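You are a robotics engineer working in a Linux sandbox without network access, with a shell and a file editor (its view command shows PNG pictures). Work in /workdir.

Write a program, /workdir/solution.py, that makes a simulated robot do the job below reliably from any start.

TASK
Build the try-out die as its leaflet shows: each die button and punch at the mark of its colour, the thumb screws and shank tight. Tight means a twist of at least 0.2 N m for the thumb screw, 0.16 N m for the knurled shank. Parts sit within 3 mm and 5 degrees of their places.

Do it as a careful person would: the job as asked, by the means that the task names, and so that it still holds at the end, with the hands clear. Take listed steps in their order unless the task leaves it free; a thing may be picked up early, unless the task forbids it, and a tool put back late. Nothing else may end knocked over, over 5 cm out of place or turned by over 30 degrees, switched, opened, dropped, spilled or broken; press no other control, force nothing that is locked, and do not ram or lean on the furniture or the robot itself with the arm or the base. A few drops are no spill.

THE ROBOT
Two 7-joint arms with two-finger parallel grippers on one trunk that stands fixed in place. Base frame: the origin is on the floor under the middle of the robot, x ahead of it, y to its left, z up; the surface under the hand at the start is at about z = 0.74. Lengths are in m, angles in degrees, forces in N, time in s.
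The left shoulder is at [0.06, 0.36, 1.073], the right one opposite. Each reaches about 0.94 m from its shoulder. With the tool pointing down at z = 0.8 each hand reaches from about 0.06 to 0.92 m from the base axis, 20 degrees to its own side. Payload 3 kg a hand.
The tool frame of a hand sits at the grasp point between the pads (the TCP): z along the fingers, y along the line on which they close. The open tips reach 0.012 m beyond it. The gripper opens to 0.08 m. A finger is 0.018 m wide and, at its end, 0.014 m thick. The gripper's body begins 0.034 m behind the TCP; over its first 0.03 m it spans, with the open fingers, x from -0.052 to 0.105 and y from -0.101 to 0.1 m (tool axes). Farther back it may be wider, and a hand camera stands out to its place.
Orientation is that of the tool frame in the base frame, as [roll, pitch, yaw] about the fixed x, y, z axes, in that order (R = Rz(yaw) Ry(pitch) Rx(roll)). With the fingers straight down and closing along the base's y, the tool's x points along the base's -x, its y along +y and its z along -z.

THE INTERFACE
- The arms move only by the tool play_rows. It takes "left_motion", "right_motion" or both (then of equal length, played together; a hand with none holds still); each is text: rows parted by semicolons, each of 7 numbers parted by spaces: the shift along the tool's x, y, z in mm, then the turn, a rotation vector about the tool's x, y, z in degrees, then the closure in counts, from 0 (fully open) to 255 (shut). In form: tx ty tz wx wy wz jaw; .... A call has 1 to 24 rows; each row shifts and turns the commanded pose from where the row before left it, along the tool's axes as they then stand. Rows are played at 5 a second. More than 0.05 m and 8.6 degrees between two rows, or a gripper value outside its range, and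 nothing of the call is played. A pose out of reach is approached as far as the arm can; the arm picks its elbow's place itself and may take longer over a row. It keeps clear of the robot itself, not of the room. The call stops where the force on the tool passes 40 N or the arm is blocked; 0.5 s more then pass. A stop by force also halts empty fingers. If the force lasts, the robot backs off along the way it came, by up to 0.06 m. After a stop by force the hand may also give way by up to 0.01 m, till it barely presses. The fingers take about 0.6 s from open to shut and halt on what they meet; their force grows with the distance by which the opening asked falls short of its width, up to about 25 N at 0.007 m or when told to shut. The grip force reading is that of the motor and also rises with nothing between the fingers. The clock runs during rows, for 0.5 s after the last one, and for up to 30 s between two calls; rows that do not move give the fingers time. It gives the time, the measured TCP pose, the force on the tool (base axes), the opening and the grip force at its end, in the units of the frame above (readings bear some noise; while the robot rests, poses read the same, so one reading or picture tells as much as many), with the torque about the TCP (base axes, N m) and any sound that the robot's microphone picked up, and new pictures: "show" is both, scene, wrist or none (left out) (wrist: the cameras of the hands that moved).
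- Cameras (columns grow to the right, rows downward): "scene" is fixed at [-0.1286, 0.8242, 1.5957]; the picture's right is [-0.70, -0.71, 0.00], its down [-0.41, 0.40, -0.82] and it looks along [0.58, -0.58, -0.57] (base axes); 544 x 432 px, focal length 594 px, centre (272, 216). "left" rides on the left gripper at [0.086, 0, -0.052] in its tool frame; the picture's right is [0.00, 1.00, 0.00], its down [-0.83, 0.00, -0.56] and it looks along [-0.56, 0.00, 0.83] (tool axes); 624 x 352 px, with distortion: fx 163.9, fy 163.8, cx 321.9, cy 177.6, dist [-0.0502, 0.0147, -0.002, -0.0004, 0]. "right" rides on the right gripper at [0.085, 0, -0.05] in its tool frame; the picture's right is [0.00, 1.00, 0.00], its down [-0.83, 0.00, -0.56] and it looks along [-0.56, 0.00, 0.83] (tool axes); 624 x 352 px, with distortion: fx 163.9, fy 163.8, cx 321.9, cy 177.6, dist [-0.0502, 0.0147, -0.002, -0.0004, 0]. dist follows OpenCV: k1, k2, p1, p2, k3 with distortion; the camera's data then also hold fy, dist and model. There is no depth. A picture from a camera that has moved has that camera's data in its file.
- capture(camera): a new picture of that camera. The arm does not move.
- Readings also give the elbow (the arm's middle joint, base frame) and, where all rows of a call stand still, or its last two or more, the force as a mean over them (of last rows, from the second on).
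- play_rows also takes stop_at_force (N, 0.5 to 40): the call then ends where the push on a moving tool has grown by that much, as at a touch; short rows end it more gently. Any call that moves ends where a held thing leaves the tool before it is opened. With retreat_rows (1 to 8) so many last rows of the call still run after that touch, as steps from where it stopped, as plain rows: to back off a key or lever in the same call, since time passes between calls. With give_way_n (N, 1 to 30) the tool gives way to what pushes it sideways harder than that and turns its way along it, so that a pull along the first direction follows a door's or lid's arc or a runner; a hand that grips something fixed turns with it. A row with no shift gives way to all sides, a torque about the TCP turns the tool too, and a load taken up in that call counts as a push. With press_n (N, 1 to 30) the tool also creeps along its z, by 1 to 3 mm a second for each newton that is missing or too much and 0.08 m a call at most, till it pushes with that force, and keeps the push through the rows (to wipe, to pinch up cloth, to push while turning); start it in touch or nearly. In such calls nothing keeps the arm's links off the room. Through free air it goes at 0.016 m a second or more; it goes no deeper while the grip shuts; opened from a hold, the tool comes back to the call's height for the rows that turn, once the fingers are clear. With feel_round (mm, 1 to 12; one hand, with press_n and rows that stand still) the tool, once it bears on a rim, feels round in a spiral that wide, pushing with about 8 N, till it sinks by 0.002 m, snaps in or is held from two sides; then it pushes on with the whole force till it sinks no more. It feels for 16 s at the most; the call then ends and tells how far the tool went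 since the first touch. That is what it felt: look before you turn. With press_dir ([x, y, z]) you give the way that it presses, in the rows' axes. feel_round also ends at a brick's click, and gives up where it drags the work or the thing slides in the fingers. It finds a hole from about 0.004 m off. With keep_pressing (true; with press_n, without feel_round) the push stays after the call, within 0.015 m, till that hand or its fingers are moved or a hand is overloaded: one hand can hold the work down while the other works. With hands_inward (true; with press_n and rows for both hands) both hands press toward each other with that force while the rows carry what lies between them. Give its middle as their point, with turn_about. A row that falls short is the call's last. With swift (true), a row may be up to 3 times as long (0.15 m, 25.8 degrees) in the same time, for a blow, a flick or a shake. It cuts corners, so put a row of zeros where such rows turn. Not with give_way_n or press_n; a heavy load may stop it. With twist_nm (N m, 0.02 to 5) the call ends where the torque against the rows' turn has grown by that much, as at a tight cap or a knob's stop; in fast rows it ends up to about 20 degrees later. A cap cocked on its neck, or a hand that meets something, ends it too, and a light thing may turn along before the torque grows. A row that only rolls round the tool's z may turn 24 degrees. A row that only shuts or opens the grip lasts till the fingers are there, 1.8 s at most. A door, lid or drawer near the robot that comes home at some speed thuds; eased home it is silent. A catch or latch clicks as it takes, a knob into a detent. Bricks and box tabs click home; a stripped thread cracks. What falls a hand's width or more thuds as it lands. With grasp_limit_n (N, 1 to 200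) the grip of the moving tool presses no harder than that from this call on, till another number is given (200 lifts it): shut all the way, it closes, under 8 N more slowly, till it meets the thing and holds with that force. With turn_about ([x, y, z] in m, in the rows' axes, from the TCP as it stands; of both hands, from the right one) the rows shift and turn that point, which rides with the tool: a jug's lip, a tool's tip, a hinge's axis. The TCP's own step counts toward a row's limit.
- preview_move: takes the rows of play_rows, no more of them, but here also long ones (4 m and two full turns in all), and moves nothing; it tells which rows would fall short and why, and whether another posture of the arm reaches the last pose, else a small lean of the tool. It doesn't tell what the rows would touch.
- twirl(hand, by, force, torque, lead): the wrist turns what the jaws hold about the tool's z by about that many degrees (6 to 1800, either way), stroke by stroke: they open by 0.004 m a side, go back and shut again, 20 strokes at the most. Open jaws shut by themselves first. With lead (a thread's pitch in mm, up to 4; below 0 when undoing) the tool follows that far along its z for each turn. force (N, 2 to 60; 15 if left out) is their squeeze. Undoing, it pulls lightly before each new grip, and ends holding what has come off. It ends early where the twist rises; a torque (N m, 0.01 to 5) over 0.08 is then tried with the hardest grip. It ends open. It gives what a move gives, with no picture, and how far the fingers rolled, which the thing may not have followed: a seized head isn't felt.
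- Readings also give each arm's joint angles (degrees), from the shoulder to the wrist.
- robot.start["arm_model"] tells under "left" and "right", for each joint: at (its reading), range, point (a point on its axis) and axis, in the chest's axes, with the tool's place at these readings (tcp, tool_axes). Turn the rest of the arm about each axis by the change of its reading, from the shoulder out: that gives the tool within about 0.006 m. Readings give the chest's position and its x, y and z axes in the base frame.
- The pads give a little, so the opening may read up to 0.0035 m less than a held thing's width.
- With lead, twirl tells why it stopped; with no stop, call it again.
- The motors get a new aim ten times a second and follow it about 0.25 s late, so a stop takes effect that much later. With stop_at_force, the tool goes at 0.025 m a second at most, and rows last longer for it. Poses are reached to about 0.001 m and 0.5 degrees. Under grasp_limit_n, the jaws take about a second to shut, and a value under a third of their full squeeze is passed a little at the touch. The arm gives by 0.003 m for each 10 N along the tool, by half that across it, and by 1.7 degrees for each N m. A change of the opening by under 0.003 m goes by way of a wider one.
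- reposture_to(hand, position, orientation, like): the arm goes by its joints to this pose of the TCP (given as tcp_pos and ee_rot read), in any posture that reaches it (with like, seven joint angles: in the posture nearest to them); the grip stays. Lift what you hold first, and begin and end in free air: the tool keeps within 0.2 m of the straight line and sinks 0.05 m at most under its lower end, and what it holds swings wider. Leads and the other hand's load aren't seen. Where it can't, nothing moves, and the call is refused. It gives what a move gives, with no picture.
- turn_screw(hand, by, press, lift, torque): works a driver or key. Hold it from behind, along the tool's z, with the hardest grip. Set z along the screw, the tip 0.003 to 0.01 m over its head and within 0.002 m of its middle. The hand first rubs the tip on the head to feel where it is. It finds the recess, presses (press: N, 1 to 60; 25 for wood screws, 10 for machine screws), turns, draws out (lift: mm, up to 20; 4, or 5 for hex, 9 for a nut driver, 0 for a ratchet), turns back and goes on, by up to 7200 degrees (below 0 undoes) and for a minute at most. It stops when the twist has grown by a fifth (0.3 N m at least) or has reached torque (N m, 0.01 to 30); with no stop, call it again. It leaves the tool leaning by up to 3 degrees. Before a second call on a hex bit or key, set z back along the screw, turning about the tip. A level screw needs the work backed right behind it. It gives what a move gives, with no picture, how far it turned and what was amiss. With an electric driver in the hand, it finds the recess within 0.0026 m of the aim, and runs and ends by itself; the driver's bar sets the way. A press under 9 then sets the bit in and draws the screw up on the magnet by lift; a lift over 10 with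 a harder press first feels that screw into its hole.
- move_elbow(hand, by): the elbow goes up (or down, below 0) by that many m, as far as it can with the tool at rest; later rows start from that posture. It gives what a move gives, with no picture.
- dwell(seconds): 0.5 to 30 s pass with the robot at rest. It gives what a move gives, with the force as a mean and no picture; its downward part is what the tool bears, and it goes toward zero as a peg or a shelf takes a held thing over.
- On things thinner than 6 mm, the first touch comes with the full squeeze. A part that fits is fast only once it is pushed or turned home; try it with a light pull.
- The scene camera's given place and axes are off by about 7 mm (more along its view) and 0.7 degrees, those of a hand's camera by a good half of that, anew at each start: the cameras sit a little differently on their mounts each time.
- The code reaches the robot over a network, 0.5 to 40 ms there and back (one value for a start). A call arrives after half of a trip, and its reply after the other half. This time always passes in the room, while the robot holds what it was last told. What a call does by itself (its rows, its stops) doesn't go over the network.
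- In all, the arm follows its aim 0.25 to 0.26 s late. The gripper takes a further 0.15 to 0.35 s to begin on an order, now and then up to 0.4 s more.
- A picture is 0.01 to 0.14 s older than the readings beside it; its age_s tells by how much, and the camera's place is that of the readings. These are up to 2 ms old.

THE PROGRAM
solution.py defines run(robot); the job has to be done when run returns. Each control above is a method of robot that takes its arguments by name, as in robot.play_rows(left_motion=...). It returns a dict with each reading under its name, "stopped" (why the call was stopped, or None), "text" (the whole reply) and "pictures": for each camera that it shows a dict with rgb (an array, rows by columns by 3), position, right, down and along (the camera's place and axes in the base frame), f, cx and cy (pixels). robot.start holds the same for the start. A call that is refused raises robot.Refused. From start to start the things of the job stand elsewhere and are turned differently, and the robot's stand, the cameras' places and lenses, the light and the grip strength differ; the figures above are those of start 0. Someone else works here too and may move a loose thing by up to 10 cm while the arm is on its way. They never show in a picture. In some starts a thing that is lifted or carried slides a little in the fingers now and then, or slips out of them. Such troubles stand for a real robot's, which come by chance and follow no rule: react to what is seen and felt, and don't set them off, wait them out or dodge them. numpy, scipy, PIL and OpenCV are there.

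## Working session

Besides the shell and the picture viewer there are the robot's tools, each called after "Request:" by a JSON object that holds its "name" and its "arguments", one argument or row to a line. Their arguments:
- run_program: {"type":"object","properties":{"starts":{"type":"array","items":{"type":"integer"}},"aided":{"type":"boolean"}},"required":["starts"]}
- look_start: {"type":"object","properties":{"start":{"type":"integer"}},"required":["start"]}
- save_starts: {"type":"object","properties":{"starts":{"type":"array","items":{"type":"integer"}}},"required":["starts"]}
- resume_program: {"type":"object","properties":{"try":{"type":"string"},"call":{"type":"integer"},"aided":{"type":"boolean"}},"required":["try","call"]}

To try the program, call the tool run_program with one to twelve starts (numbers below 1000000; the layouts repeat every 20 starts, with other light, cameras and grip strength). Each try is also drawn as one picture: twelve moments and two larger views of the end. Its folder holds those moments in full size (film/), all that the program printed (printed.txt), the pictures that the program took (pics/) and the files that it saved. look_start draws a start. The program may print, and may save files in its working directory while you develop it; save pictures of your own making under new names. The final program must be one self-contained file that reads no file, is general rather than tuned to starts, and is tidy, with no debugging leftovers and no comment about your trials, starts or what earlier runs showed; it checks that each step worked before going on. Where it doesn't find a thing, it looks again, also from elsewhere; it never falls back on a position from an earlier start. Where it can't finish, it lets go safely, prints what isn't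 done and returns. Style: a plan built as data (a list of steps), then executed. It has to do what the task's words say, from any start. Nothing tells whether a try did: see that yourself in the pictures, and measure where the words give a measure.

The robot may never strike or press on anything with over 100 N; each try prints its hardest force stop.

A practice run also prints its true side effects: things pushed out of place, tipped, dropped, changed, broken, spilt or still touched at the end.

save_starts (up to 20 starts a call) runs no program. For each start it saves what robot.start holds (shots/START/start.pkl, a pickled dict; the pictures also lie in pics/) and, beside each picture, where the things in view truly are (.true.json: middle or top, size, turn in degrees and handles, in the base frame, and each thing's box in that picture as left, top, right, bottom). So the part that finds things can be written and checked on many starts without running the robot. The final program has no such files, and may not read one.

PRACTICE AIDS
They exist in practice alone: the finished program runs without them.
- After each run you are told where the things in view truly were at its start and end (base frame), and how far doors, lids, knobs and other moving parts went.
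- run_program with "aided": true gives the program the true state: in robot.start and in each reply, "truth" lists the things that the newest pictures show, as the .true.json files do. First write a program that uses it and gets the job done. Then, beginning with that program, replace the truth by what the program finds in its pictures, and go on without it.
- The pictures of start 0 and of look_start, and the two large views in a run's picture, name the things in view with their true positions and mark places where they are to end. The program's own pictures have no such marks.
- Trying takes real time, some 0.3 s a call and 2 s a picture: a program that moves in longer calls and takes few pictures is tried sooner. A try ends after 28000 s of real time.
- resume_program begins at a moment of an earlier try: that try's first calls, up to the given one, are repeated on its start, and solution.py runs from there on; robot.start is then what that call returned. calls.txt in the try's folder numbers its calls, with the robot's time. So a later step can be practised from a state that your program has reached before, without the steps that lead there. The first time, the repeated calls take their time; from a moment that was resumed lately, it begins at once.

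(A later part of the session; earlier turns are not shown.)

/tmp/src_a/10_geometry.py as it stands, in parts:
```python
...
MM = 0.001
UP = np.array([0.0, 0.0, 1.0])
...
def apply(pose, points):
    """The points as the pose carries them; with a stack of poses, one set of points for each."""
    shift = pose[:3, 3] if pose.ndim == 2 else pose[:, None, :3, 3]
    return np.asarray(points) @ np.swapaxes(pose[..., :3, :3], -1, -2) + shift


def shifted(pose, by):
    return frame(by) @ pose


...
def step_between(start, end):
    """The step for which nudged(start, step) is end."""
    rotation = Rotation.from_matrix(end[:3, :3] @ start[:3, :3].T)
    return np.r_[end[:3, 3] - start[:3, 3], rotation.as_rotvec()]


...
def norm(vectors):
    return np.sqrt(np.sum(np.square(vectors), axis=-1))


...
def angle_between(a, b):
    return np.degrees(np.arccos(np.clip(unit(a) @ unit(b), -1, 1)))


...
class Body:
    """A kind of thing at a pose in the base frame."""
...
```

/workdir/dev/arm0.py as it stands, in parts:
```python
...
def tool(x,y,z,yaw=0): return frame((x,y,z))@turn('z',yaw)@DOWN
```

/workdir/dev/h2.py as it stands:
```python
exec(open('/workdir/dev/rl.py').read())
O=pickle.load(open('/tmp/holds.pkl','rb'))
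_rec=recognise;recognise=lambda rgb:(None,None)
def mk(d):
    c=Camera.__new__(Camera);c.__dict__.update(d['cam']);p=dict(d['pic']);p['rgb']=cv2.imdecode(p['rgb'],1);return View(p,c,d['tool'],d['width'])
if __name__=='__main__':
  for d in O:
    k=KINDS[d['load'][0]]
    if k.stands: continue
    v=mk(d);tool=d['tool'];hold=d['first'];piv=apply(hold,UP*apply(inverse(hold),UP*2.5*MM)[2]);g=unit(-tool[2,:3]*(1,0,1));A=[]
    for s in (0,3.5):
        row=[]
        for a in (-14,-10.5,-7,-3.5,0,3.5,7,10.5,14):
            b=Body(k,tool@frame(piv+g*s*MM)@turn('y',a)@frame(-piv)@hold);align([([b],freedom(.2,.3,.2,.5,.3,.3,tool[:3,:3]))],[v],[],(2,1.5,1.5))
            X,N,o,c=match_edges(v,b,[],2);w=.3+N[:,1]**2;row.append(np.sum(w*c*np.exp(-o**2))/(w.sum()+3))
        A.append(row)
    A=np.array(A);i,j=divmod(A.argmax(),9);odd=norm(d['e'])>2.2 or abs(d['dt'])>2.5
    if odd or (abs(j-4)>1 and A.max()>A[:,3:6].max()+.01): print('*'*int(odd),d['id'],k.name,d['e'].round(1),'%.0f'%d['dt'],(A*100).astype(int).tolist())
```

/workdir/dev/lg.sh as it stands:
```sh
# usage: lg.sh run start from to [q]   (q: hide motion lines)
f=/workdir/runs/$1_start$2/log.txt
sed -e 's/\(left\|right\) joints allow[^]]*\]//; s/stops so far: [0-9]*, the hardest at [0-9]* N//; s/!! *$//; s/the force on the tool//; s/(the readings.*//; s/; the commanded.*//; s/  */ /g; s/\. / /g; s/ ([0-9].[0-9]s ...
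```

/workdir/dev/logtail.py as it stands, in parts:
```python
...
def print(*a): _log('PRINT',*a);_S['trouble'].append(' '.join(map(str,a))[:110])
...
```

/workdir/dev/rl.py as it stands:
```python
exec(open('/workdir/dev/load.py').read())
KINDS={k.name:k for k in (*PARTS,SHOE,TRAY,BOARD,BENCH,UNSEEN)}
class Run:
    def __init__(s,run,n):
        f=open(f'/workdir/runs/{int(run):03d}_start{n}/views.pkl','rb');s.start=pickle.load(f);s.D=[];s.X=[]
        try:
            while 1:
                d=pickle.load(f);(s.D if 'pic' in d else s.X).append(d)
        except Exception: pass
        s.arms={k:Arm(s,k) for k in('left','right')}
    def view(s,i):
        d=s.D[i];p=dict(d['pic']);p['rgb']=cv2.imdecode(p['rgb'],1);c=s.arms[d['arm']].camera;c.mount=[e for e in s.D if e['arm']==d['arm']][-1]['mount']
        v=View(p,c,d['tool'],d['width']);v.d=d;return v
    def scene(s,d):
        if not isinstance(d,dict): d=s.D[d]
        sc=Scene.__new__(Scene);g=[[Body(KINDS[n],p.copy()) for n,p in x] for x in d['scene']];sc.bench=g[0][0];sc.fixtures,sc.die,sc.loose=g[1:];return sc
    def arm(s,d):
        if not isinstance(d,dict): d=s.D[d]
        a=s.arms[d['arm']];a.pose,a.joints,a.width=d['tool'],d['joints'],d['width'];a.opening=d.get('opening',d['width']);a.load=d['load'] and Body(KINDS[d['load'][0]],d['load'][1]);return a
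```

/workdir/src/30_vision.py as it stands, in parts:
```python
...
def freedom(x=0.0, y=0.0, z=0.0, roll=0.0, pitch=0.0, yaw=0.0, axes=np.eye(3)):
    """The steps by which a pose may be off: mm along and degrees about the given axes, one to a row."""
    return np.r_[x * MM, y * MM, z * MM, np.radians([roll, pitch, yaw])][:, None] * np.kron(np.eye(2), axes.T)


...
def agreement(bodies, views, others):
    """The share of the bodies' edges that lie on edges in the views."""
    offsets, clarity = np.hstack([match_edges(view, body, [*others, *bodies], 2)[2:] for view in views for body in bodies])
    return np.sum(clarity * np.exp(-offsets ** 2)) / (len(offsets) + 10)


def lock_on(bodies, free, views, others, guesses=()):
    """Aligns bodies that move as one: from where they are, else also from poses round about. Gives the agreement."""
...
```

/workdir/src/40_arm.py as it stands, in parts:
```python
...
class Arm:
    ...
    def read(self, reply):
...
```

```bash
cd /workdir && grep -n 'view 129$' runs/017_start25/log.txt; awk '/view 129$/,/view 135$/' runs/017_start25/log.txt | sed 's/  */ /g; s/stops so far.*//; s/; the commanded.*//' | cut -c1-230; awk '/view 159$/,/view 161$/' runs/018_start37/log.txt | sed 's/  */ /g; s/stops so far.*//; s/; the commanded.*//' | cut -c1-230; grep 'feel_' runs/01[5-8]*/log.txt | sed 's/  */ /g; s/stops so far.*//; s/; the commanded.*//;s/runs.0//;s/.log.txt//;s/the [a-z]* tool went since the first touch//;s/play_.*feel_=4//' | cut -c1-200
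```

```text
672: 987.0      . view 129
 987.0 . view 129
 987.0 lock_on silver punch 0.22 (0.2s)
 987.0 check_load silver punch [717.4 361. 819.9] y-59.0 t1.4 err [ 1.3 -2.3 -0.6] trueT 9 hold [-0.4 0.4 57.7] y-179.9 t178.7 (0.4s)
 987.0 put silver punch
 992.8 . play_ l 24 [671.1 86.9 891.3] F [-0.5, -0.4, -0.1] w 14.1 [ 10. 34. 16. 99. -13. 49. -51.]
 997.9 . play_ l 23 [ 609. -145.4 902.7] F [0.5, -0.8, -1.1] w 14.1 [ 29. 48. 20. 73. -19. 62. -51.]
 999.0 . view 130
 999.0 lock_on silver punch 0.37 (0.2s)
 999.0 check_load silver punch [ 610.6 -143.7 844.4] y-103.1 t1.1 err [-0.1 -0.2 -1.1] trueT 10 hold [ 0.7 0.8 58.2] y-179.9 t177.4 (0.3s)
 999.0 confirm_die die shoe [ 605.4 -120.5 740. ] y-88.9 t0.0 err [ 0.4 -0.5 -0.5] trueT 0 (0.2s)
1001.0 . play_ l 5 stop_=10 [ 603.3 -147.9 892.2] F [0.0, -0.6, -1.9] w 14.1
1001.8 . play_ l 1 stop_=10 [ 604. -147.4 891.7] F [-0.2, -1.0, -0.2] w 14.1
1003.9 . play_ l 24 give_=2 stop_=10 [ 604.5 -148.5 886.1] F [-0.1, 0.4, 1.4] w 14.1 !! stopped in row 9 (left hand): the force on the tool changed by as much as was asked
1021.0 . play_ l 5 press=8 feel_=4 [ 605.6 -149.9 882. ] F [-2.4, 0.5, 7.9] w 14.2 !! the left tool went since the first touch: [0.0008, -0.0006, -0.004]
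1022.8 . play_ l 21 give_=2 stop_=10 [ 605.8 -151.9 881.4] F [0.1, 0.1, 1.7] w 14.3 !! stopped in row 6 (left hand): the force on the tool changed by as much as was asked
1039.1 . play_ l 5 press=8 feel_=4 [ 606.4 -155.4 869.3] F [-0.3, 0.6, -0.3] w 14.3 !! the left tool went since the first touch: [0.0009, -0.0036, -0.0122] stopped in row 5 (left hand): it sank and bears again, or is held from two
1040.6 . play_ l 15 give_=2 stop_=10 [ 606.3 -155.4 869.3] F [-1.4, 0.7, 1.2] w 14.2 !! stopped in row 5 (left hand): the force on the tool changed by as much as was asked
1049.0 . play_ l 5 press=8 feel_=4 [ 602.9 -148.5 859. ] F [0.3, 1.4, 1.9] w 14.2 !! the left tool went since the first touch: [-0.0035, 0.007, -0.0102] stopped in row 5 (left hand): it sank and bears again, or is held from two si
1050.5 . play_ l 9 give_=2 stop_=10 [ 603.2 -148.7 858.8] F [-0.1, 1.0, 1.7] w 14.2 !! stopped in row 5 (left hand): the force on the tool changed by as much as was asked
1050.5 lower False (0.1s)
1053.6 . play_ l 13 give_=2 [ 602.9 -148.7 902.1] F [-0.7, -0.1, -0.6] w 14.2
1055.2 . play_ l 5 [ 603.8 -147. 903.4] F [-0.8, -0.3, -0.6] w 14.2 [ 28. 48. 22. 75. -21. 61. -64.]
1056.3 . view 131
1056.3 lock_on silver punch 0.55 (0.1s)
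1056.3 check_load silver punch [ 605.5 -146.9 846.5] y-118.1 t1.0 err [ 0.5 -0.4 -4.1] trueT 9 hold [-1.3 0.7 56.9] y-179.9 t176.8 (0.3s)
1056.3 confirm_die die shoe [ 605.3 -120.6 740. ] y-89.0 t0.0 err [ 0.3 -0.6 -0.5] trueT 0 (0.2s)
1058.3 . play_ l 5 stop_=10 [ 604.3 -146.8 892.3] F [-0.2, 0.6, 0.0] w 14.2
1059.0 . play_ l 1 stop_=10 [ 604.9 -146. 889.5] F [1.0, 0.3, -1.0] w 14.2
1059.8 . play_ l 1 stop_=10 [ 604.4 -146.5 889.5] F [1.0, 0.1, -0.5] w 14.2
1060.5 . play_ l 1 stop_=10 [ 604.1 -145.9 890.8] F [-0.6, 0.9, -0.1] w 14.2
1062.9 . play_ l 24 give_=2 stop_=10 [ 604.1 -147.7 882.1] F [0.3, -0.4, 1.3] w 14.2 !! stopped in row 10 (left hand): the force on the tool changed by as much as was asked
1069.4 . play_ l 5 press=8 feel_=4 [ 604.7 -148.5 858.2] F [0.3, 1.4, 1.3] w 14.2 !! the left tool went since the first touch: [0.0006, -0.0007, -0.0241] stopped in row 5 (left hand): it sank and bears again, or is held from two s
1070.9 . play_ l 10 give_=2 stop_=10 [ 604.7 -148.4 857.8] F [-0.3, 0.8, 1.4] w 14.2 !! stopped in row 5 (left hand): the force on the tool changed by as much as was asked
1077.4 . play_ l 5 press=8 feel_=4 [ 605.6 -145.6 843. ] F [0.1, 0.7, 0.9] w 14.2 !! the left tool went since the first touch: [0.0009, 0.0029, -0.0146] stopped in row 5 (left hand): it sank and bears again, or is held from two si
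1077.4 lower True (0.0s)
1077.4 let_go
1078.5 . play_ l 1 [ 605.4 -145.7 843. ] F [-0.6, 0.5, -0.6] w 23.9 [ 29. 53. 20. 75. -24. 56. -63.]
1080.7 . play_ l 7 [ 604.4 -146.3 883.3] F [0.1, 0.2, -0.1] w 23.7 [ 29. 49. 21. 75. -22. 60. -64.]
1080.7 holds True silver punch [ 606.1 -145.1 779.5] y-118.5 t0.0 err [ 1.1 0.9 -71. ] trueT 9 off [0. 0. 0.] (0.0s)
1082.2 . play_ l 1 [ 604.3 -146.4 883.4] F [-0.7, -0.3, -0.8] w 80.1 [ 29. 49. 21. 75. -22. 60. -64.]
1083.8 . play_ l 5 [ 556.9 -194.8 883.6] F [0.4, -0.1, 0.3] w 80.1 [ 30. 51. 26. 74. -23. 60. -76.]
1084.8 . view 132
1086.5 . play_ l 5 [ 534.9 -128.7 884.9] F [0.5, -0.2, -0.4] w 80.1 [ 25. 38. 25. 95. -20. 51. -63.]
1087.6 . view 133
1089.9 . play_ l 8 [ 558.8 -230.4 886. ] F [0.9, -0.2, -0.1] w 80.1 [ 32. 58. 30. 62. -27. 66. -104.]
1091.0 . view 134
1091.0 lock_on die shoe 0.50 (5.0s)
1091.0 find_die die shoe [ 605.5 -120.8 740. ] y-88.9 t0.0 err [ 0.5 -0.8 -0.5] trueT 0 (5.0s)
1091.0 went_down True silver punch [ 606. -145.5 779.5] y-118.5 t0.0 err [ 1. 0.5 -1. ] trueT 1 (0.3s)
1098.3 . play_ l 6 [ 535.3 -119.4 885.3] F [-0.1, 1.1, 0.4] w 80.1 [ 15. 40. 35. 97. -28. 52. -118.]
1099.4 . move_ l 1 by=0.017916555243783883 [ 535.2 -119.8 885.1] F [-0.3, -1.0, 0.2] w 80.1
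1100.4 . view 135
1244.8 . view 159
1244.8 lock_on thumb screw 0.59 (0.2s)
1244.8 check_load thumb screw [703.7 148.4 791.2] y5.3 t0.3 err [ 2.7 0.3 -0.8] trueT 9 hold [-0.2 0. 42.4] y180.0 t180.0 (0.4s)
1244.8 put thumb screw
1250.8 . play_ l 24 [646.5 -27.2 889.2] F [0.0, 0.4, 0.0] w 23.7 [ 27. 39. 8. 88. -6. 54. -139.]
1253.5 . play_ l 11 [586.6 -72.7 904.4] F [-0.1, 0.1, -0.5] w 23.7 [ 23. 35. 19. 95. -14. 52. -174.]
1254.5 . view 160
1254.5 lock_on thumb screw 0.61 (0.2s)
1254.5 check_load thumb screw [586.6 -72.6 861.8] y138.5 t0.0 err [-1.4 1.4 -1.2] trueT 9 hold [-0.2 0. 42.4] y180.0 t180.0 (0.4s)
1254.5 confirm_die die shoe [ 587.3 -119.9 740. ] y92.7 t0.0 err [ 0.3 0.1 -0.5] trueT 0 (0.3s)
1256.8 . play_ l 5 stop_=10 [583.7 -73.2 890.8] F [0.6, -0.4, -0.7] w 23.7
1257.6 . play_ l 1 stop_=10 [584.6 -72.4 891.9] F [0.5, 0.1, -0.8] w 23.8
1258.3 . play_ l 1 stop_=10 [584.4 -72.3 890.8] F [0.1, 0.5, -1.0] w 23.8
1259.1 . play_ l 1 stop_=10 [584.7 -73.7 891.6] F [0.3, -0.1, 0.1] w 23.8
1261.0 . play_ l 13 give_=2 stop_=10 [585.2 -72.8 887.2] F [-1.2, -0.2, 1.5] w 23.8 !! stopped in row 7 (left hand): the force on the tool changed by as much as was asked
1262.4 . play_ l 11 give_=2 stop_=10 [585.3 -73.1 887.2] F [-0.7, 0.3, 1.7] w 23.7 !! stopped in row 5 (left hand): the force on the tool changed by as much as was asked
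1270.0 . play_ l 5 press=8 feel_=4 [582.9 -68.8 873.6] F [0.0, 0.7, -0.1] w 23.7 !! the left tool went since the first touch: [-0.0025, 0.0043, -0.0136] stopped in row 5 (left hand): it sank and bears again, or is held from two si
1271.4 . play_ l 4 give_=2 stop_=10 [582.8 -68.8 873.2] F [0.7, -1.5, 3.8] w 23.7
1279.7 . play_ l 5 press=8 feel_=4 [583. -69.9 869.8] F [0.5, -0.3, 0.7] w 23.5 !! the left tool went since the first touch: [-0.0003, -0.0011, -0.0033] stopped in row 5 (left hand): it sank and bears again, or is held from two si
1280.4 . play_ l 1 give_=2 stop_=10 [583. -69.9 869.8] F [1.3, -0.1, 0.5] w 23.5
1280.4 lower True (0.1s)
1280.4 let_go
1281.6 . play_ l 1 [583. -69.9 869.8] F [0.2, -0.2, -0.7] w 33.7 [ 23. 38. 19. 97. -16. 48. -173.]
1283.3 . play_ l 5 [582.4 -69.6 890.3] F [0.0, -0.3, 0.1] w 33.7 [ 22. 36. 20. 97. -16. 50. -174.]
1283.3 holds True thumb screw [584.4 -72.6 828. ] y137.9 t0.0 err [ -3.6 1.4 -35. ] trueT 9 off [0. 0. 0.] (0.0s)
1284.7 . play_ l 1 [582.4 -69.5 890.1] F [-0.1, -0.7, 0.0] w 80.2 [ 22. 36. 20. 97. -16. 50. -174.]
1286.3 . play_ l 5 [535.4 -23.7 915.3] F [0.0, 0.8, 0.4] w 80.2 [ 17. 23. 23. 113. -13. 46. -178.]
1287.3 . view 161
15_start32: 505.4 .  [ 594.8 -185.7 809.7] F [-0.3, -0.2, 0.1] w 22.6 !! : [-0.0008, 0.0004, 0.0] stopped in row 5 (left hand): it sank and bears again, or is held from two sides
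15_start32: 604.9 .  [ 595.3 -100.4 856.2] F [0.4, -0.2, 2.7] w 39.9 !! : [0.0003, -0.0015, -0.0001]
15_start32: 623.3 .  [ 595.3 -101.1 856. ] F [0.6, -0.3, 2.6] w 39.9 !! : [-0.0003, -0.0011, -0.0001]
15_start32: 641.3 .  [ 596. -100.8 855.8] F [0.5, 0.6, 3.1] w 39.9 !! : [0.0006, 0.0002, -0.0001]
15_start40:1004.8 .  [588.4 -49.2 842.3] F [-0.1, -0.7, -0.8] w 13.6 !! : [-0.0002, -0.0004, -0.0062] stopped in row 5 (left hand): it sank and bears again, or is held from two sides
15_start40:1084.9 .  [586.9 -25.2 845.4] F [0.2, 0.1, 0.7] w 13.7 !! : [-0.0015, 0.0019, -0.0076] stopped in row 5 (left hand): it sank and bears again, or is held from two sides
15_start40:1158.6 .  [587.1 -51.9 842. ] F [0.4, 0.7, -1.5] w 40.0 !! : [0.0004, -0.0019, 0.0002] stopped in row 5 (right hand): it sank and bears again, or is held from two sides
15_start40:1166.3 .  [586.1 -51. 841.5] F [2.3, 0.7, -1.8] w 40.0 !! : [-0.0011, 0.0007, 0.0001] stopped in row 5 (right hand): it sank and bears again, or is held from two sides
15_start40:1172.2 .  [587.2 -50. 841.2] F [-2.3, -0.9, 1.7] w 40.0 !! : [0.001, 0.0011, 0.0] stopped in row 5 (right hand): it sank and bears again, or is held from two sides
15_start40:1190.8 .  [586.3 -51.5 841.4] F [2.3, 1.7, -1.9] w 40.0 !! : [-0.0017, -0.0006, -0.0012] stopped in row 5 (right hand): it sank and bears again, or is held from two sides
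15_start40:1209.0 .  [587.5 -48.8 840.9] F [-8.0, -16.1, 9.3] w 40.0 !! : [0.001, 0.0024, -0.0003]
16_start26: 502.0 .  [ 625.9 -137.4 809.7] F [0.1, 0.2, 0.6] w 23.0 !! : [-0.0008, 0.0002, -0.0469] stopped in row 5 (left hand): it sank and bears again, or is held from two sides
16_start26: 884.4 .  [641.1 -62.8 826.5] F [1.7, 1.7, -3.1] w 40.0 !! : [-0.0006, -0.0004, 0.0] stopped in row 5 (right hand): it sank and bears again, or is held from two sides
16_start38: 387.2 .  [597.5 -57.1 809.8] F [-0.3, 2.3, 10.8] w 22.9 !! : [-0.003, 0.0005, 0.0]
16_start38: 479.3 .  [646.6 86.9 810. ] F [-1.0, 3.2, 8.5] w 23.1 !! : [-0.0013, 0.0013, 0.0]
16_start39: 979.3 .  [ 595.3 -126.8 851.7] F [-2.2, 1.1, 4.2] w 39.8 !! : [0.001, -0.0008, -0.0007]
16_start39: 997.5 .  [ 594.1 -128.6 850.6] F [1.0, -1.0, 1.2] w 39.8 !! : [-0.0012, -0.0014, -0.001]
16_start39:1015.9 .  [ 595.1 -128.1 850.2] F [-0.1, 1.8, 0.9] w 39.8 !! : [0.0008, -0.0001, -0.0008]
16_start39:1036.8 .  [ 593.6 -117.5 814.3] F [-0.1, -0.2, -4.6] w 39.8 !! : [-0.0011, 0.0068, -0.036] stopped in row 5 (right hand): it sank and bears again, or is held from two sides
16_start39:1058.4 .  [ 592.4 -117.7 782.1] F [0.5, -1.7, 2.3] w 39.8 !! : [-0.0012, 0.0001, -0.0022]
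17_start22: 798.2 .  [ 652.1 -211.1 825.6] F [7.2, -0.2, 1.5] w 40.4 !! : [-0.0011, 0.0009, -0.0016]
17_start22:1164.2 .  [ 652.5 -211.6 842.1] F [-0.2, 0.4, 6.8] w 40.0 !! : [0.0001, 0.0011, -0.0001]
17_start22:1171.0 .  [ 650.9 -213.3 842.4] F [2.0, 1.2, -2.2] w 40.0 !! : [-0.0017, -0.0016, 0.0005] stopped in row 5 (right hand): it sank and bears again, or is held from two sides
17_start22:1177.0 .  [ 652.5 -212.7 841.8] F [-2.3, -1.2, 1.6] w 40.0 !! : [0.0016, 0.0007, -0.0001] stopped in row 5 (right hand): it sank and bears again, or is held from two sides
17_start22:1205.2 .  [ 651.4 -212.2 841.3] F [1.1, -0.6, 6.4] w 40.0 !! : [-0.001, 0.0013, -0.001]
17_start22:1212.5 .  [ 650.3 -213. 841.7] F [1.7, -0.1, -1.9] w 40.0 !! : [-0.0009, -0.0006, 0.0007] stopped in row 5 (right hand): it sank and bears again, or is held from two sides
17_start22:1217.8 .  [ 651.9 -212.3 841.2] F [-1.6, -1.6, 1.6] w 40.0 !! : [0.0012, 0.0006, 0.0] stopped in row 5 (right hand): it sank and bears again, or is held from two sides
17_start22:1232.5 .  [ 652.1 -213.6 842.2] F [1.5, -0.1, -1.2] w 40.0 !! : [-0.0005, -0.0005, 0.0001] stopped in row 5 (right hand): it sank and bears again, or is held from two sides
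17_start22:1239.7 .  [ 651. -213.4 841.9] F [2.7, 2.5, -1.0] w 40.0 !! : [-0.0011, 0.0002, -0.0001] stopped in row 5 (right hand): it sank and bears again, or is held from two sides
17_start22:1245.0 .  [ 652.5 -213.1 841.8] F [0.0, -0.8, 0.6] w 40.0 !! : [0.0014, 0.0006, 0.0] stopped in row 5 (right hand): it sank and bears again, or is held from two sides
17_start22:1263.6 .  [ 653.4 -211.4 841.9] F [-1.1, -0.9, 0.1] w 40.0 !! : [0.001, 0.001, -0.0002] stopped in row 5 (right hand): it sank and bears again, or is held from two sides
17_start22:1281.6 .  [ 652.4 -211.2 841.3] F [5.4, -10.6, 6.0] w 40.0 !! : [-0.0004, 0.0002, -0.0003]
17_start22:1287.0 .  [ 653.3 -211.5 841.5] F [-0.4, -0.9, 1.2] w 40.0 !! : [0.001, -0.0004, -0.0001] stopped in row 5 (right hand): it sank and bears again, or is held from two sides
17_start22:1368.2 .  [ 650.7 -212.9 842.3] F [1.8, 1.2, -2.2] w 40.1 !! : [-0.0016, -0.0008, 0.0002] stopped in row 5 (right hand): it sank and bears again, or is held from two sides
17_start22:1386.4 .  [ 651.7 -213.8 841.8] F [1.4, -1.5, 7.7] w 40.1 !! : [0.0007, -0.0007, -0.0001]
17_start22:1393.2 .  [ 651.5 -213.6 842.2] F [3.0, 1.0, -2.3] w 40.1 !! : [-0.0005, 0.0001, 0.0007] stopped in row 5 (right hand): it sank and bears again, or is held from two sides
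17_start22:1410.8 .  [ 652.6 -213.1 841.7] F [-1.2, -0.7, 1.4] w 39.9 !! : [0.0006, -0.0002, -0.0003] stopped in row 5 (right hand): it sank and bears again, or is held from two sides
17_start22:1429.0 .  [ 652.2 -214.6 839.1] F [2.4, -2.4, 4.9] w 39.9 !! : [-0.0006, -0.0013, -0.0029]
17_start22:1565.9 .  [ 653.1 -166.4 867.4] F [-1.2, 0.3, 1.0] w 24.2 !! : [0.001, -0.0015, -0.0183] stopped in row 5 (left hand): it sank and bears again, or is held from two sides
17_start23: 908.4 .  [ 274.1 -600.6 837. ] F [-0.5, -1.3, -7.7] w 39.8 !! : [0.0, -0.0001, -0.0019] stopped in row 5 (right hand): it sank and bears again, or is held from two sides
17_start23: 914.3 .  [ 274.3 -600.4 828.4] F [-0.4, -0.8, -6.3] w 39.8 !! : [0.0001, 0.0001, -0.0088] stopped in row 5 (right hand): it sank and bears again, or is held from two sides
17_start23: 920.7 .  [ 274. -600.5 828.4] F [0.8, 0.2, -6.5] w 39.8 !! : [-0.0004, 0.0003, 0.0] stopped in row 5 (right hand): it sank and bears again, or is held from two sides
17_start23: 951.1 .  [ 272.8 -600.2 828.2] F [2.1, -1.2, -1.8] w 39.8 !! : [-0.0017, 0.0001, -0.0001]
17_start23: 957.8 .  [ 273.3 -600. 828.2] F [0.6, -0.9, -6.3] w 39.8 !! : [0.0004, 0.0006, 0.0002] stopped in row 5 (right hand): it sank and bears again, or is held from two sides
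17_start23: 964.2 .  [ 273. -600.7 828. ] F [0.6, 2.5, -3.2] w 39.8 !! : [-0.0003, -0.0007, 0.0] stopped in row 5 (right hand): it sank and bears again, or is held from two sides
17_start23: 982.7 .  [ 273.2 -600.4 828.2] F [0.1, -0.2, -5.8] w 39.8 !! : [-0.0005, -0.0003, 0.0] stopped in row 5 (right hand): it sank and bears again, or is held from two sides
17_start23:1316.5 .  [ 274.6 -597.6 845. ] F [3.4, 0.9, 6.6] w 39.8 !! : [-0.0002, 0.0007, 0.0002]
17_start23:1322.8 .  [ 272.6 -599.2 844.7] F [2.9, 0.7, 0.0] w 39.8 !! : [-0.0021, -0.0009, 0.0001] stopped in row 5 (right hand): it sank and bears again, or is held from two sides
17_start23:1328.2 .  [ 274.6 -599. 843.6] F [-0.7, -0.2, -4.4] w 39.8 !! : [0.0017, 0.0005, -0.001] stopped in row 5 (right hand): it sank and bears again, or is held from two sides
< truncated lines 131-295 >
...591.2 -104.4 841.9] F [-1.0, -2.2, 0.0] w 39.7 !! : [0.0007, 0.0014, 0.0001] stopped in row 5 (right hand): it sank and bears again, or is held from two sides
17_start28:1814.0 .  [ 590.6 -107.4 842.4] F [0.9, 1.4, -1.4] w 39.7 !! : [-0.0008, -0.0028, 0.0004] stopped in row 5 (right hand): it sank and bears again, or is held from two sides
17_start28:1822.3 .  [ 590.3 -107.3 842. ] F [2.4, 1.8, -1.5] w 39.7 !! : [-0.0003, 0.0001, 0.0001] stopped in row 5 (right hand): it sank and bears again, or is held from two sides
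17_start28:1925.5 .  [ 592.9 -105.4 841.3] F [-6.6, -11.8, 7.3] w 39.7 !! : [0.0014, 0.0022, -0.0005]
17_start28:1943.8 .  [ 590.5 -106.2 841.9] F [0.5, -1.7, 7.7] w 39.7 !! : [-0.0024, -0.0008, 0.0008]
17_start28:1950.6 .  [ 590.2 -107.8 842.6] F [2.2, 0.8, -1.6] w 39.7 !! : [-0.0006, -0.0018, 0.0009] stopped in row 5 (right hand): it sank and bears again, or is held from two sides
17_start28:1979.5 .  [ 590.4 -107.6 841.2] F [0.8, -0.9, 8.3] w 39.7 !! : [-0.0013, -0.0008, -0.0008]
17_start28:1986.2 .  [ 590.1 -108.2 841.9] F [2.2, 1.7, -1.8] w 39.7 !! : [-0.0007, -0.0007, 0.001] stopped in row 5 (right hand): it sank and bears again, or is held from two sides
17_start28:1991.9 .  [ 590.9 -107.3 841.3] F [0.1, -0.5, 0.0] w 39.7 !! : [0.0007, 0.0008, 0.0001] stopped in row 5 (right hand): it sank and bears again, or is held from two sides
17_start28:2007.7 .  [ 590. -106.8 842.7] F [1.2, 0.2, -3.0] w 39.7 !! : [-0.0008, 0.0006, 0.0004] stopped in row 5 (right hand): it sank and bears again, or is held from two sides
17_start28:2014.3 .  [ 590.1 -107.8 841.9] F [1.4, 2.3, -1.8] w 39.7 !! : [0.0, -0.0006, 0.0001] stopped in row 5 (right hand): it sank and bears again, or is held from two sides
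17_start28:2022.6 .  [ 590.7 -105.6 841.6] F [-0.7, -1.2, 0.6] w 39.7 !! : [0.0006, 0.0022, 0.0] stopped in row 5 (right hand): it sank and bears again, or is held from two sides
17_start28:2039.4 .  [ 590.2 -107.5 842.4] F [0.6, 1.5, -1.5] w 39.7 !! : [-0.0013, -0.0013, 0.0004] stopped in row 5 (right hand): it sank and bears again, or is held from two sides
17_start28:2045.8 .  [ 591.4 -107.3 842.2] F [-1.4, 0.1, 2.2] w 39.7 !! : [0.0012, 0.0003, 0.0001] stopped in row 5 (right hand): it sank and bears again, or is held from two sides
17_start28:2064.3 .  [ 590.1 -107.6 841.2] F [2.0, -0.5, 7.7] w 39.7 !! : [-0.0014, -0.0004, -0.0005]
17_start28:2167.0 .  [ 590.3 -108.8 842.5] F [0.2, 0.0, 7.5] w 39.8 !! : [-0.0017, 0.0003, 0.0002]
17_start28:2185.3 .  [ 592.1 -108.2 841.1] F [-0.3, -0.3, 7.5] w 39.8 !! : [0.0011, 0.0006, -0.0007]
17_start28:2193.5 .  [ 593. -107.6 841.3] F [-1.8, -1.6, 1.9] w 39.8 !! : [0.001, 0.0007, 0.0001] stopped in row 5 (right hand): it sank and bears again, or is held from two sides
17_start28:2212.7 .  [ 591.7 -107.7 842.3] F [-1.6, -1.2, 0.5] w 39.8 !! : [0.0001, 0.0013, 0.0] stopped in row 5 (right hand): it sank and bears again, or is held from two sides
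17_start28:2219.4 .  [ 590.6 -110.4 842.7] F [0.1, 1.6, -1.4] w 39.8 !! : [-0.0009, -0.0025, 0.0004] stopped in row 5 (right hand): it sank and bears again, or is held from two sides
17_start28:2226.5 .  [ 589.9 -109.5 842.1] F [1.9, 1.4, -1.3] w 39.8 !! : [-0.0012, 0.0006, 0.0003] stopped in row 5 (right hand): it sank and bears again, or is held from two sides
17_start28:2255.1 .  [ 591. -109.3 841.1] F [6.1, 4.4, 6.5] w 40.1 !! : [-0.0004, 0.0003, -0.0012]
17_start28:2261.6 .  [ 591.7 -108.8 840.3] F [0.1, -0.5, 1.5] w 40.1 !! : [0.0007, 0.0006, -0.0004] stopped in row 5 (right hand): it sank and bears again, or is held from two sides
17_start28:2268.1 .  [ 591.1 -109.4 840.2] F [0.5, 1.5, -2.3] w 40.1 !! : [-0.0007, -0.0005, 0.0] stopped in row 5 (right hand): it sank and bears again, or is held from two sides
17_start28:2890.0 .  [ 593.1 -106.8 883.9] F [-2.0, 0.5, 0.7] w 24.3 !! : [0.0022, -0.0005, 0.0] stopped in row 5 (left hand): it sank and bears again, or is held from two sides
17_start29: 825.4 .  [597.9 -60.5 830.7] F [0.0, 0.3, -6.3] w 39.7 !! : [-0.0008, 0.0002, -0.0195] stopped in row 5 (right hand): it sank and bears again, or is held from two sides
17_start29:1168.3 .  [598.9 -58.7 841.8] F [-8.8, -10.0, 7.5] w 40.0 !! : [-0.0002, 0.0011, -0.0002]
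17_start29:1177.4 .  [598.1 -58.6 841.9] F [1.0, -1.4, -1.4] w 40.0 !! : [-0.0007, 0.0003, 0.0] stopped in row 5 (right hand): it sank and bears again, or is held from two sides
17_start29:1195.7 .  [598.4 -59.2 841.3] F [7.2, -8.1, 7.4] w 40.0 !! : [0.0001, -0.0006, -0.0003]
17_start29:1223.8 .  [597.9 -58.7 841.7] F [0.6, 0.2, 5.6] w 40.0 !! : [-0.0012, 0.0005, -0.0005]
17_start29:1229.8 .  [599.2 -59.9 841.7] F [-0.8, -0.5, -0.6] w 40.0 !! : [0.0014, -0.0011, 0.0002] stopped in row 5 (right hand): it sank and bears again, or is held from two sides
17_start29:1236.6 .  [598.4 -61.2 841.8] F [1.2, -0.7, -1.3] w 40.0 !! : [-0.0006, -0.0015, 0.0002] stopped in row 5 (right hand): it sank and bears again, or is held from two sides
17_start29:1264.9 .  [598. -60.6 841.8] F [8.7, -5.4, 6.5] w 40.0 !! : [-0.0007, -0.0008, -0.0003]
17_start29:1271.2 .  [599.2 -60.1 841.8] F [-0.4, -0.5, 0.3] w 40.0 !! : [0.0013, 0.0003, 0.0] stopped in row 5 (right hand): it sank and bears again, or is held from two sides
17_start29:1277.8 .  [598.2 -61.1 841.9] F [1.7, 0.6, -1.6] w 40.0 !! : [-0.0008, -0.0012, 0.0002] stopped in row 5 (right hand): it sank and bears again, or is held from two sides
17_start29:1304.6 .  [598.7 -59.1 842.4] F [-12.7, 0.8, 8.5] w 40.0 !! : [-0.0003, 0.001, 0.0002]
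17_start29:1311.4 .  [598.2 -61.1 842.1] F [1.6, 0.2, -1.6] w 40.0 !! : [-0.0006, -0.0018, 0.0002] stopped in row 5 (right hand): it sank and bears again, or is held from two sides
17_start29:1329.7 .  [598.6 -59.7 841.1] F [-1.3, 1.2, 6.1] w 40.0 !! : [0.0003, 0.0013, -0.0007]
17_start29:1427.0 .  [599.2 -58.9 841.6] F [-5.5, -8.1, 7.0] w 39.8 !! : [0.0006, 0.0018, -0.0007]
17_start29:1445.2 .  [598.7 -60. 842. ] F [-2.0, -7.1, 6.8] w 39.8 !! : [-0.0003, -0.0014, 0.0006]
17_start29:1452.5 .  [598.3 -61.5 842.1] F [1.8, 1.6, -0.6] w 39.8 !! : [-0.0005, -0.0014, 0.0003] stopped in row 5 (right hand): it sank and bears again, or is held from two sides
17_start29:1467.9 .  [596.5 -61. 842.4] F [1.6, 1.1, -1.3] w 39.8 !! : [-0.0016, -0.0005, 0.0001] stopped in row 5 (right hand): it sank and bears again, or is held from two sides
17_start29:1476.0 .  [597. -59.2 842.1] F [1.1, -1.0, -1.7] w 39.8 !! : [0.0004, 0.0018, 0.0001] stopped in row 5 (right hand): it sank and bears again, or is held from two sides
17_start29:1482.6 .  [596.9 -60.6 841.9] F [-0.2, 0.1, -2.6] w 39.8 !! : [0.0002, -0.0012, 0.0] stopped in row 5 (right hand): it sank and bears again, or is held from two sides
17_start29:1511.0 .  [598.5 -60.8 841.8] F [-3.1, -2.5, 7.3] w 39.8 !! : [0.0003, 0.0002, -0.0002]
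17_start29:1518.7 .  [598.4 -61. 842. ] F [2.6, 0.1, -1.4] w 39.8 !! : [-0.0003, -0.0002, 0.0002] stopped in row 5 (right hand): it sank and bears again, or is held from two sides
17_start29:1526.5 .  [598.8 -58.7 841.9] F [-1.4, -1.6, 0.5] w 39.8 !! : [0.0003, 0.0023, -0.0001] stopped in row 5 (right hand): it sank and bears again, or is held from two sides
17_start29:1541.1 .  [596.7 -61.3 842.5] F [2.0, 0.8, -2.0] w 39.8 !! : [-0.0012, -0.0017, 0.0] stopped in row 5 (right hand): it sank and bears again, or is held from two sides
17_start29:1547.4 .  [598. -60.5 842.1] F [-0.9, -0.5, 0.5] w 39.8 !! : [0.0014, 0.0006, 0.0] stopped in row 5 (right hand): it sank and bears again, or is held from two sides
17_start29:1565.9 .  [596.3 -59.1 841.4] F [7.1, -13.7, 6.5] w 39.8 !! : [-0.0017, 0.0017, -0.0004]
17_start29:1668.9 .  [597.4 -58.9 842.4] F [0.3, 1.7, 7.0] w 39.8 !! : [-0.0006, 0.0008, 0.0001]
17_start29:1675.7 .  [596.4 -60.1 842.4] F [1.3, 1.0, -1.4] w 39.8 !! : [-0.0013, -0.0009, 0.0006] stopped in row 5 (right hand): it sank and bears again, or is held from two sides
17_start29:1681.5 .  [598.4 -58.5 842.3] F [-1.3, -0.4, 0.4] w 39.8 !! : [0.0017, 0.0014, -0.0001] stopped in row 5 (right hand): it sank and bears again, or is held from two sides
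17_start29:1699.8 .  [598.3 -57.9 841.9] F [0.5, -1.4, -1.7] w 39.8 !! : [0.0004, 0.0014, -0.0001] stopped in row 5 (right hand): it sank and bears again, or is held from two sides
17_start29:1718.3 .  [599.3 -58.3 841.6] F [-7.1, -11.0, 8.9] w 39.8 !! : [0.0008, -0.0002, -0.0004]
17_start29:1725.5 .  [598.3 -59.6 841.5] F [1.6, 1.4, -1.8] w 39.8 !! : [-0.0007, -0.0013, 0.0001] stopped in row 5 (right hand): it sank and bears again, or is held from two sides
17_start29:1753.9 .  [597.4 -57.8 842.4] F [-0.4, -11.6, 7.2] w 39.8 !! : [-0.001, 0.0022, 0.0002]
17_start29:1761.4 .  [596.8 -60.3 842.1] F [2.7, 1.5, -2.0] w 39.8 !! : [-0.0012, -0.0026, 0.0] stopped in row 5 (right hand): it sank and bears again, or is held from two sides
17_start29:1768.2 .  [598. -59.4 842.1] F [-0.5, 0.0, 0.3] w 39.8 !! : [0.0012, 0.0011, -0.0001] stopped in row 5 (right hand): it sank and bears again, or is held from two sides
17_start29:1787.6 .  [597.5 -58.1 842.1] F [-1.6, -0.7, -0.6] w 39.8 !! : [0.0002, 0.0017, 0.0001] stopped in row 5 (right hand): it sank and bears again, or is held from two sides
17_start29:1806.2 .  [596.1 -59.2 841.7] F [8.9, -5.5, 5.5] w 39.8 !! : [-0.0016, -0.0012, -0.0003]
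17_start29:1824.5 .  [597.8 -59.9 841.4] F [0.4, -3.4, 9.5] w 39.8 !! : [0.0016, -0.0009, -0.0001]
17_start29:1911.0 .  [597.7 -61.6 842.4] F [0.2, 1.0, -1.3] w 39.9 !! : [-0.0006, -0.0008, 0.0001] stopped in row 5 (right hand): it sank and bears again, or is held from two sides
17_start29:1929.3 .  [596.4 -59.4 841.9] F [7.1, -12.2, 6.7] w 39.9 !! : [-0.0015, 0.0019, -0.0004]
17_start29:1947.9 .  [596.8 -60.2 841.1] F [0.2, -1.3, 5.7] w 39.9 !! : [-0.0006, -0.0007, -0.0005]
17_start29:1975.7 .  [598. -59.9 842. ] F [6.3, 5.6, 2.1] w 39.9 !! : [0.0, 0.0009, -0.0002]
17_start29:1994.3 .  [598.6 -59.8 841.2] F [-1.1, 2.2, 4.7] w 39.9 !! : [0.0003, 0.0001, -0.0007]
17_start29:2001.6 .  [599.1 -59.3 841.2] F [-0.6, -1.8, 2.3] w 39.9 !! : [0.0006, 0.0007, 0.0003] stopped in row 5 (right hand): it sank and bears again, or is held from two sides
17_start29:2030.0 .  [597.3 -60.9 841.7] F [-0.4, 1.0, 6.3] w 39.9 !! : [-0.0009, -0.0007, -0.0006]
17_start29:2037.4 .  [596.5 -61.4 841.9] F [1.7, 0.1, -1.6] w 39.9 !! : [-0.0012, -0.0003, 0.0008] stopped in row 5 (right hand): it sank and bears again, or is held from two sides
17_start29:2044.1 .  [596.4 -61.6 841.6] F [1.6, 0.4, -2.5] w 39.9 !! : [-0.0002, -0.0002, 0.0001] stopped in row 5 (right hand): it sank and bears again, or is held from two sides
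17_start29:2072.6 .  [598.4 -60.6 841.5] F [-0.4, -4.7, 7.4] w 39.9 !! : [0.0, 0.0008, -0.0008]
17_start29:2090.8 .  [598.8 -59.4 842. ] F [-5.7, -10.6, 7.3] w 39.9 !! : [0.0004, 0.0009, 0.0008]
17_start29:2098.1 .  [598.3 -61.8 842. ] F [0.4, 1.3, -1.3] w 39.9 !! : [-0.0006, -0.0022, 0.0001] stopped in row 5 (right hand): it sank and bears again, or is held from two sides
17_start29:2185.0 .  [598.8 -58.3 842. ] F [-1.1, -1.5, 1.1] w 39.8 !! : [0.0008, 0.0014, 0.0] stopped in row 5 (right hand): it sank and bears again, or is held from two sides
17_start29:2191.6 .  [598.3 -60.8 842. ] F [1.4, 0.8, 0.2] w 39.8 !! : [-0.0008, -0.0026, 0.0001] stopped in row 5 (right hand): it sank and bears again, or is held from two sides
17_start29:2209.6 .  [599.7 -58.2 841.6] F [-13.8, -6.8, 7.5] w 39.8 !! : [0.0015, 0.0026, -0.0004]
17_start29:2239.0 .  [599.3 -58.2 841.4] F [-8.1, -8.3, 9.4] w 39.8 !! : [0.0011, 0.002, -0.0003]
17_start29:2257.0 .  [596.9 -59.7 842.1] F [6.3, -4.8, 5.3] w 39.8 !! : [-0.0022, -0.0016, 0.0006]
17_start29:2262.7 .  [597.4 -59.3 842.1] F [-2.1, -0.1, 0.7] w 39.8 !! : [0.0005, 0.0002, -0.0001] stopped in row 5 (right hand): it sank and bears again, or is held from two sides
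17_start29:2278.6 .  [596.2 -60.4 842.5] F [2.7, 1.6, -1.4] w 39.8 !! : [-0.0017, 0.0, -0.0001] stopped in row 5 (right hand): it sank and bears again, or is held from two sides
17_start29:2285.1 .  [598. -58.7 842.1] F [-0.9, -0.5, 0.5] w 39.8 !! : [0.0019, 0.0017, -0.0001] stopped in row 5 (right hand): it sank and bears again, or is held from two sides
17_start29:2291.7 .  [596.5 -60.4 842.2] F [2.1, 1.2, -1.3] w 39.8 !! : [-0.0014, -0.0018, 0.0003] stopped in row 5 (right hand): it sank and bears again, or is held from two sides
17_start29:2309.7 .  [596.4 -59.5 842.3] F [2.1, -1.0, -2.5] w 39.8 !! : [-0.0014, 0.0003, 0.0] stopped in row 5 (right hand): it sank and bears again, or is held from two sides
17_start29:2315.5 .  [598.2 -59.6 842.1] F [-1.2, -3.0, 0.6] w 39.8 !! : [0.0018, -0.0002, -0.0001] stopped in row 5 (right hand): it sank and bears again, or is held from two sides
17_start29:2322.2 .  [596.1 -60.3 842.3] F [0.7, 0.7, -1.9] w 39.8 !! : [-0.0019, -0.001, 0.0002] stopped in row 5 (right hand): it sank and bears again, or is held from two sides
18_start33: 621.9 .  [606.6 -80.9 841.9] F [1.2, 0.9, -0.1] w 22.4 !! : [-0.0009, 0.0006, -0.0072] stopped in row 5 (left hand): it sank and bears again, or is held from two sides
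18_start36: 369.4 .  [616.2 -74.7 774.5] F [1.3, -0.2, 0.0] w 14.9 !! : [0.0022, 0.0027, -0.0064] stopped in row 5 (left hand): it sank and bears again, or is held from two sides
18_start36:1302.6 .  [650.1 -12.5 882. ] F [0.9, 1.1, 6.9] w 23.8 !! : [-0.0006, -0.0008, -0.0038]
18_start36:1315.2 .  [647.5 -8.1 864.1] F [-1.1, 0.2, 0.4] w 24.0 !! : [-0.0033, 0.0044, -0.0178] stopped in row 5 (left hand): it sank and bears again, or is held from two sides
18_start37:1270.0 .  [582.9 -68.8 873.6] F [0.0, 0.7, -0.1] w 23.7 !! : [-0.0025, 0.0043, -0.0136] stopped in row 5 (left hand): it sank and bears again, or is held from two sides
18_start37:1279.7 .  [583. -69.9 869.8] F [0.5, -0.3, 0.7] w 23.5 !! : [-0.0003, -0.0011, -0.0033] stopped in row 5 (left hand): it sank and bears again, or is held from two sides
18_start41:1681.7 .  [623.6 -96.6 881.5] F [-0.1, 0.6, -0.2] w 24.4 !! : [-0.0027, 0.0022, -0.0061] stopped in row 5 (left hand): it sank and bears again, or is held from two sides
18_start45: 275.4 .  [602.7 -92. 774.4] F [1.1, 0.1, 0.2] w 15.0 !! : [0.0, -0.0005, -0.0052] stopped in row 5 (left hand): the force on the tool passed its limit at 40 N (the readings are from after 
18_start45: 425.7 .  [ 603.9 -143.4 774.3] F [-1.6, 0.3, 0.8] w 14.8 !! : [0.0016, 0.0026, -0.0069] stopped in row 5 (left hand): it sank and bears again, or is held from two sides
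18_start45: 562.3 .  [ 604.9 -193.9 809.8] F [-0.3, -0.2, 0.2] w 23.0 !! : [-0.0018, 0.0016, -0.0466] stopped in row 5 (left hand): it sank and bears again, or is held from two sides
18_start45:1095.2 .  [ 597.7 -152. 882.1] F [-0.4, -0.4, 1.9] w 14.1 !! : [-0.0023, -0.0027, -0.0065] stopped in row 5 (left hand): it sank and bears again, or is held from two sides
18_start50:1222.1 .  [ 598.9 -227.2 867.6] F [-0.5, 0.7, 0.5] w 23.7 !! : [-0.0006, 0.0021, -0.0181] stopped in row 5 (right hand): it sank and bears again, or is held from two sides
```

```bash
cd /workdir && f(){ sh dev/lg.sh 018 $1 $2 $3 | grep -v 'lock_on\|view' | sed 's/!!.*//; s/F \[[^]]*\]//; s/ hold.*//' | tail -$4; echo; }; f 36 350 366 7; f 45 405 420 7; f 41 1660 1678 7; f 45 540 555 6
```

```text
 357.4 confirm_die die shoe [627.1 -51.7 740 ] y-114.7 t0.0 err [ 0.1 0.3 -0.5] trueT 0
 359.2  play_ l 5 stop_=10 [614.1 -76.9 784.7]  w 14.9
 359.9  play_ l 1 stop_=10 [614.1 -76.9 784.9]  w 14.9
 360.6  play_ l 1 stop_=10 [612.5 -76.4 784.2]  w 14.9
 361.3  play_ l 1 stop_=10 [613.5 -76.6 783.7]  w 14.9
 363.0  play_ l 6 give_=2 stop_=10 [613.9 -77 780.9]  w 14.9
 364.3  play_ l 4 give_=2 stop_=10 [614 -77.2 780.9]  w 14.9

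 407.6  play_ l 24 [628.4 119.5 868.5]  w 14.8 [ 56 33 -35 112 27 44 46.]
 412.9  play_ l 24 [ 622.7 -147.5 849.8]  w 14.8 [ 62 58 -31 68 30 61 90.]
 414.6  play_ l 6 [ 602.8 -146.4 795.7]  w 14.8 [ 63 60 -29 73 31 55 89.]
 415.7  move_ l 1 by=0.016236506050178567 [ 603.4 -146.5 796.5]  w 14.8
 416.7 check_load silver die button [ 604.9 -143.3 775.9] y60.8 t0.1 err [ 1.9 2.7 -1.1] trueT 0
 416.7 confirm_die die shoe [ 603.9 -117.7 740 ] y-88.9 t0.0 err [-0.1 0.3 -0.5] trueT 0
 418.6  play_ l 5 stop_=10 [ 602.4 -145.7 785.2]  w 14.8

1670.0  play_ l 17 [624.7 -98.9 904.7]  w 24.7 [ 17 46 30 80 -25 60 -162.]
1671.0 check_load knurled shank [621.6 -96.6 870.8] y145.8 t0.1 err [-2.4 2.3 -1.2] trueT 0
1671.0 confirm_die die shoe [622.9 -95.8 740 ] y-124.1 t0.0 err [-0.1 0.2 -0.5] trueT 0
1673.3  play_ l 5 stop_=10 [625.7 -97.2 892.4]  w 24.7
1674.1  play_ l 1 stop_=10 [626.3 -98.4 892.7]  w 24.7
1676.2  play_ l 8 give_=2 stop_=10 [626.2 -98.7 887.9]  w 24.7
1677.8  play_ l 5 give_=2 stop_=10 [626.3 -98.8 887.9]  w 24.7

 548.1 confirm_die die shoe [ 603.7 -118 740 ] y-88.8 t0.0 err [-0.3 0 -0.5] trueT 0
 550.0  play_ l 5 stop_=10 [ 607.3 -195.1 862.3]  w 23.0
 550.7  play_ l 1 stop_=10 [ 607.3 -195.2 862.8]  w 23.0
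 551.4  play_ l 1 stop_=10 [ 608.3 -194.6 863.4]  w 23.0
 552.2  play_ l 1 stop_=10 [ 607.1 -195.4 861.9]  w 23.0
 554.2  play_ l 24 give_=2 stop_=10 [ 606.8 -195.4 857 ]  w 23.0 
```

```bash
cd /workdir && export OMP_NUM_THREADS=1 && cat > /tmp/q.py <<'E'
exec(open('/workdir/dev/h2.py').read().split("if __name__")[0])
def old(b,v):
    A=v.tool[:3,:3];return lock_on([b],freedom(1,.2,1,.3,2,.2,A),[v],[],[shifted(b.pose,A[:,0]*r*MM) for r in(-12,-8,-4,4,8,12)])
def new(b,v):
    if not b.kind.is_round: return old(b,v)
    return lock_on([b],freedom(.1,.1,1),[v],[],[shifted(b.pose,-UP*r*MM) for r in(3,6)])
seen=set();n=collections.Counter()
for d in O:
    k=KINDS[d['load'][0]];key=(d['id'].rsplit('_',1)[0],d['first'].tobytes());n[key]+=1
    if n[key]>2: continue
    v=mk(d);o=[];P=d['tool']@d['first']
    for f in (new,):
        b=Body(k,P.copy());s=f(b,v);ends=[b.shape.low*UP,b.shape.high*UP] if k.is_round else [b.shape.low,b.shape.high];ch=norm(apply(b.pose,ends)-apply(P,ends)).max()>2.5*MM
        if ch or norm(d['e'])>2.5: print(d['id'],k.name,'true',d['e'].round(1),'%.0f'%d['dt'],'est',((b.middle-Body(k,P).middle)@d['tool'][:3,:3]/MM).round(1),'%.0f'%np.degrees(norm(step_between(P,b.pose)[3:])),'%.2f/%.2f'%(s,agreement([Body(k,P)],[v],[])),'L%.0f'%angle_between(d['tool'][:3,2],-UP),'' if ch else 'KEPT')
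print(sum(min(c,2) for c in n.values()))
E
python /tmp/q.py
```

```text
15_24_46 silver die button true [ 0.1  0.4 -0.4] -1 est [-3.1  0.1  1.1] 0 0.53/0.24 L71 
15_32_63 brass collar true [0.1 0.4 3.5] -1 est [-0.  -0.   2.6] 0 0.51/0.28 L1 
15_32_81 guide plate true [-0.9 -0.   4.2] -0 est [-0.2  0.   3.4] 1 0.59/0.26 L10 
15_40_101 punch plate true [-0.5  0.   5.3] 0 est [-0.6  0.2  4.3] 0 0.64/0.21 L1 
15_40_108 punch plate true [ 0.1 -0.3  3.9] -0 est [-0.2  0.2  3.5] 0 0.69/0.27 L0 
15_40_135 silver punch true [0.4 0.2 3.3] 0 est [-0.   0.1  0.9] 0 0.53/0.49 L1 KEPT
16_26_30 gold die button true [0.3 0.2 0.2] -1 est [-5.4  0.   2.1] 0 0.55/0.23 L69 
16_26_48 silver die button true [0.1 0.1 0.2] 1 est [-3.4  0.1  0.6] 0 0.50/0.15 L79 
16_38_114 gold punch true [-0.2 -0.1  0.8] 3 est [-3.2  0.   1.1] 0 0.38/0.24 L70 
16_39_136 guide plate true [-9.2  0.  -1.5] -0 est [-10.    0.1  -1.4] 0 0.54/0.22 L10 
16_39_137 guide plate true [-8.9 -0.2 -1.7] -0 est [-10.1   0.1  -1.7] 1 0.59/0.23 L11 
17_23_112 punch plate true [-0.9 -0.2  0.3] -1 est [-2.4 -0.  -4.4] 6 0.28/0.19 L30 
17_23_113 punch plate true [-0.2 -0.4  0.8] -0 est [-1.8  0.1 -3.7] 4 0.63/0.08 L24 
17_25_129 silver punch true [ 3.6  0.6 -0.6] 9 est [ 0.   0.  -0.2] 0 0.15/0.14 L0 KEPT
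17_25_130 silver punch true [ 3.   1.2 -0.7] 9 est [-0.   0.  -0.1] 0 0.21/0.21 L1 KEPT
17_28_132 silver punch true [1.7 0.7 2.9] 6 est [-0.   0.  -0.3] 0 0.39/0.35 L4 KEPT
17_28_133 silver punch true [2.2 0.3 2.6] 6 est [-1.4  0.3  0. ] 0 0.45/0.32 L89 KEPT
17_29_72 guide plate true [-0.  -0.3 -0.3] -0 est [ 0.5  0.2 -0.3] 2 0.50/0.34 L11 
18_33_126 die spring true [-2.4 -0.5  1. ] -0 est [-3.8  0.   0.6] 0 0.51/0.28 L80 
18_33_144 punch plate true [-0.2 -0.2  3.7] 1 est [0.1 0.  2.8] 0 0.66/0.17 L0 
18_33_162 black punch true [0.  0.3 2.5] -0 est [0.  0.  0.2] 0 0.48/0.47 L0 KEPT
18_37_151 thumb screw true [-0.9  1.1  0.8] 2 est [-3.  -0.   1.1] 0 0.43/0.20 L70 
18_37_159 thumb screw true [ 2.7 -0.1 -0.8] 9 est [ 0.   0.  -0.4] 0 0.47/0.47 L0 KEPT
18_41_64 brass collar true [-0.8  0.4  0.5] 2 est [-2.8  0.   0. ] 0 0.57/0.22 L90 
18_45_140 silver punch true [ 2.6  0.8 -0.3] 7 est [ 0.   0.  -0.5] 0 0.21/0.16 L2 KEPT
18_45_141 silver punch true [2.8 1.1 0.2] 7 est [ 0.   0.  -0.5] 0 0.22/0.17 L1 KEPT
627
```

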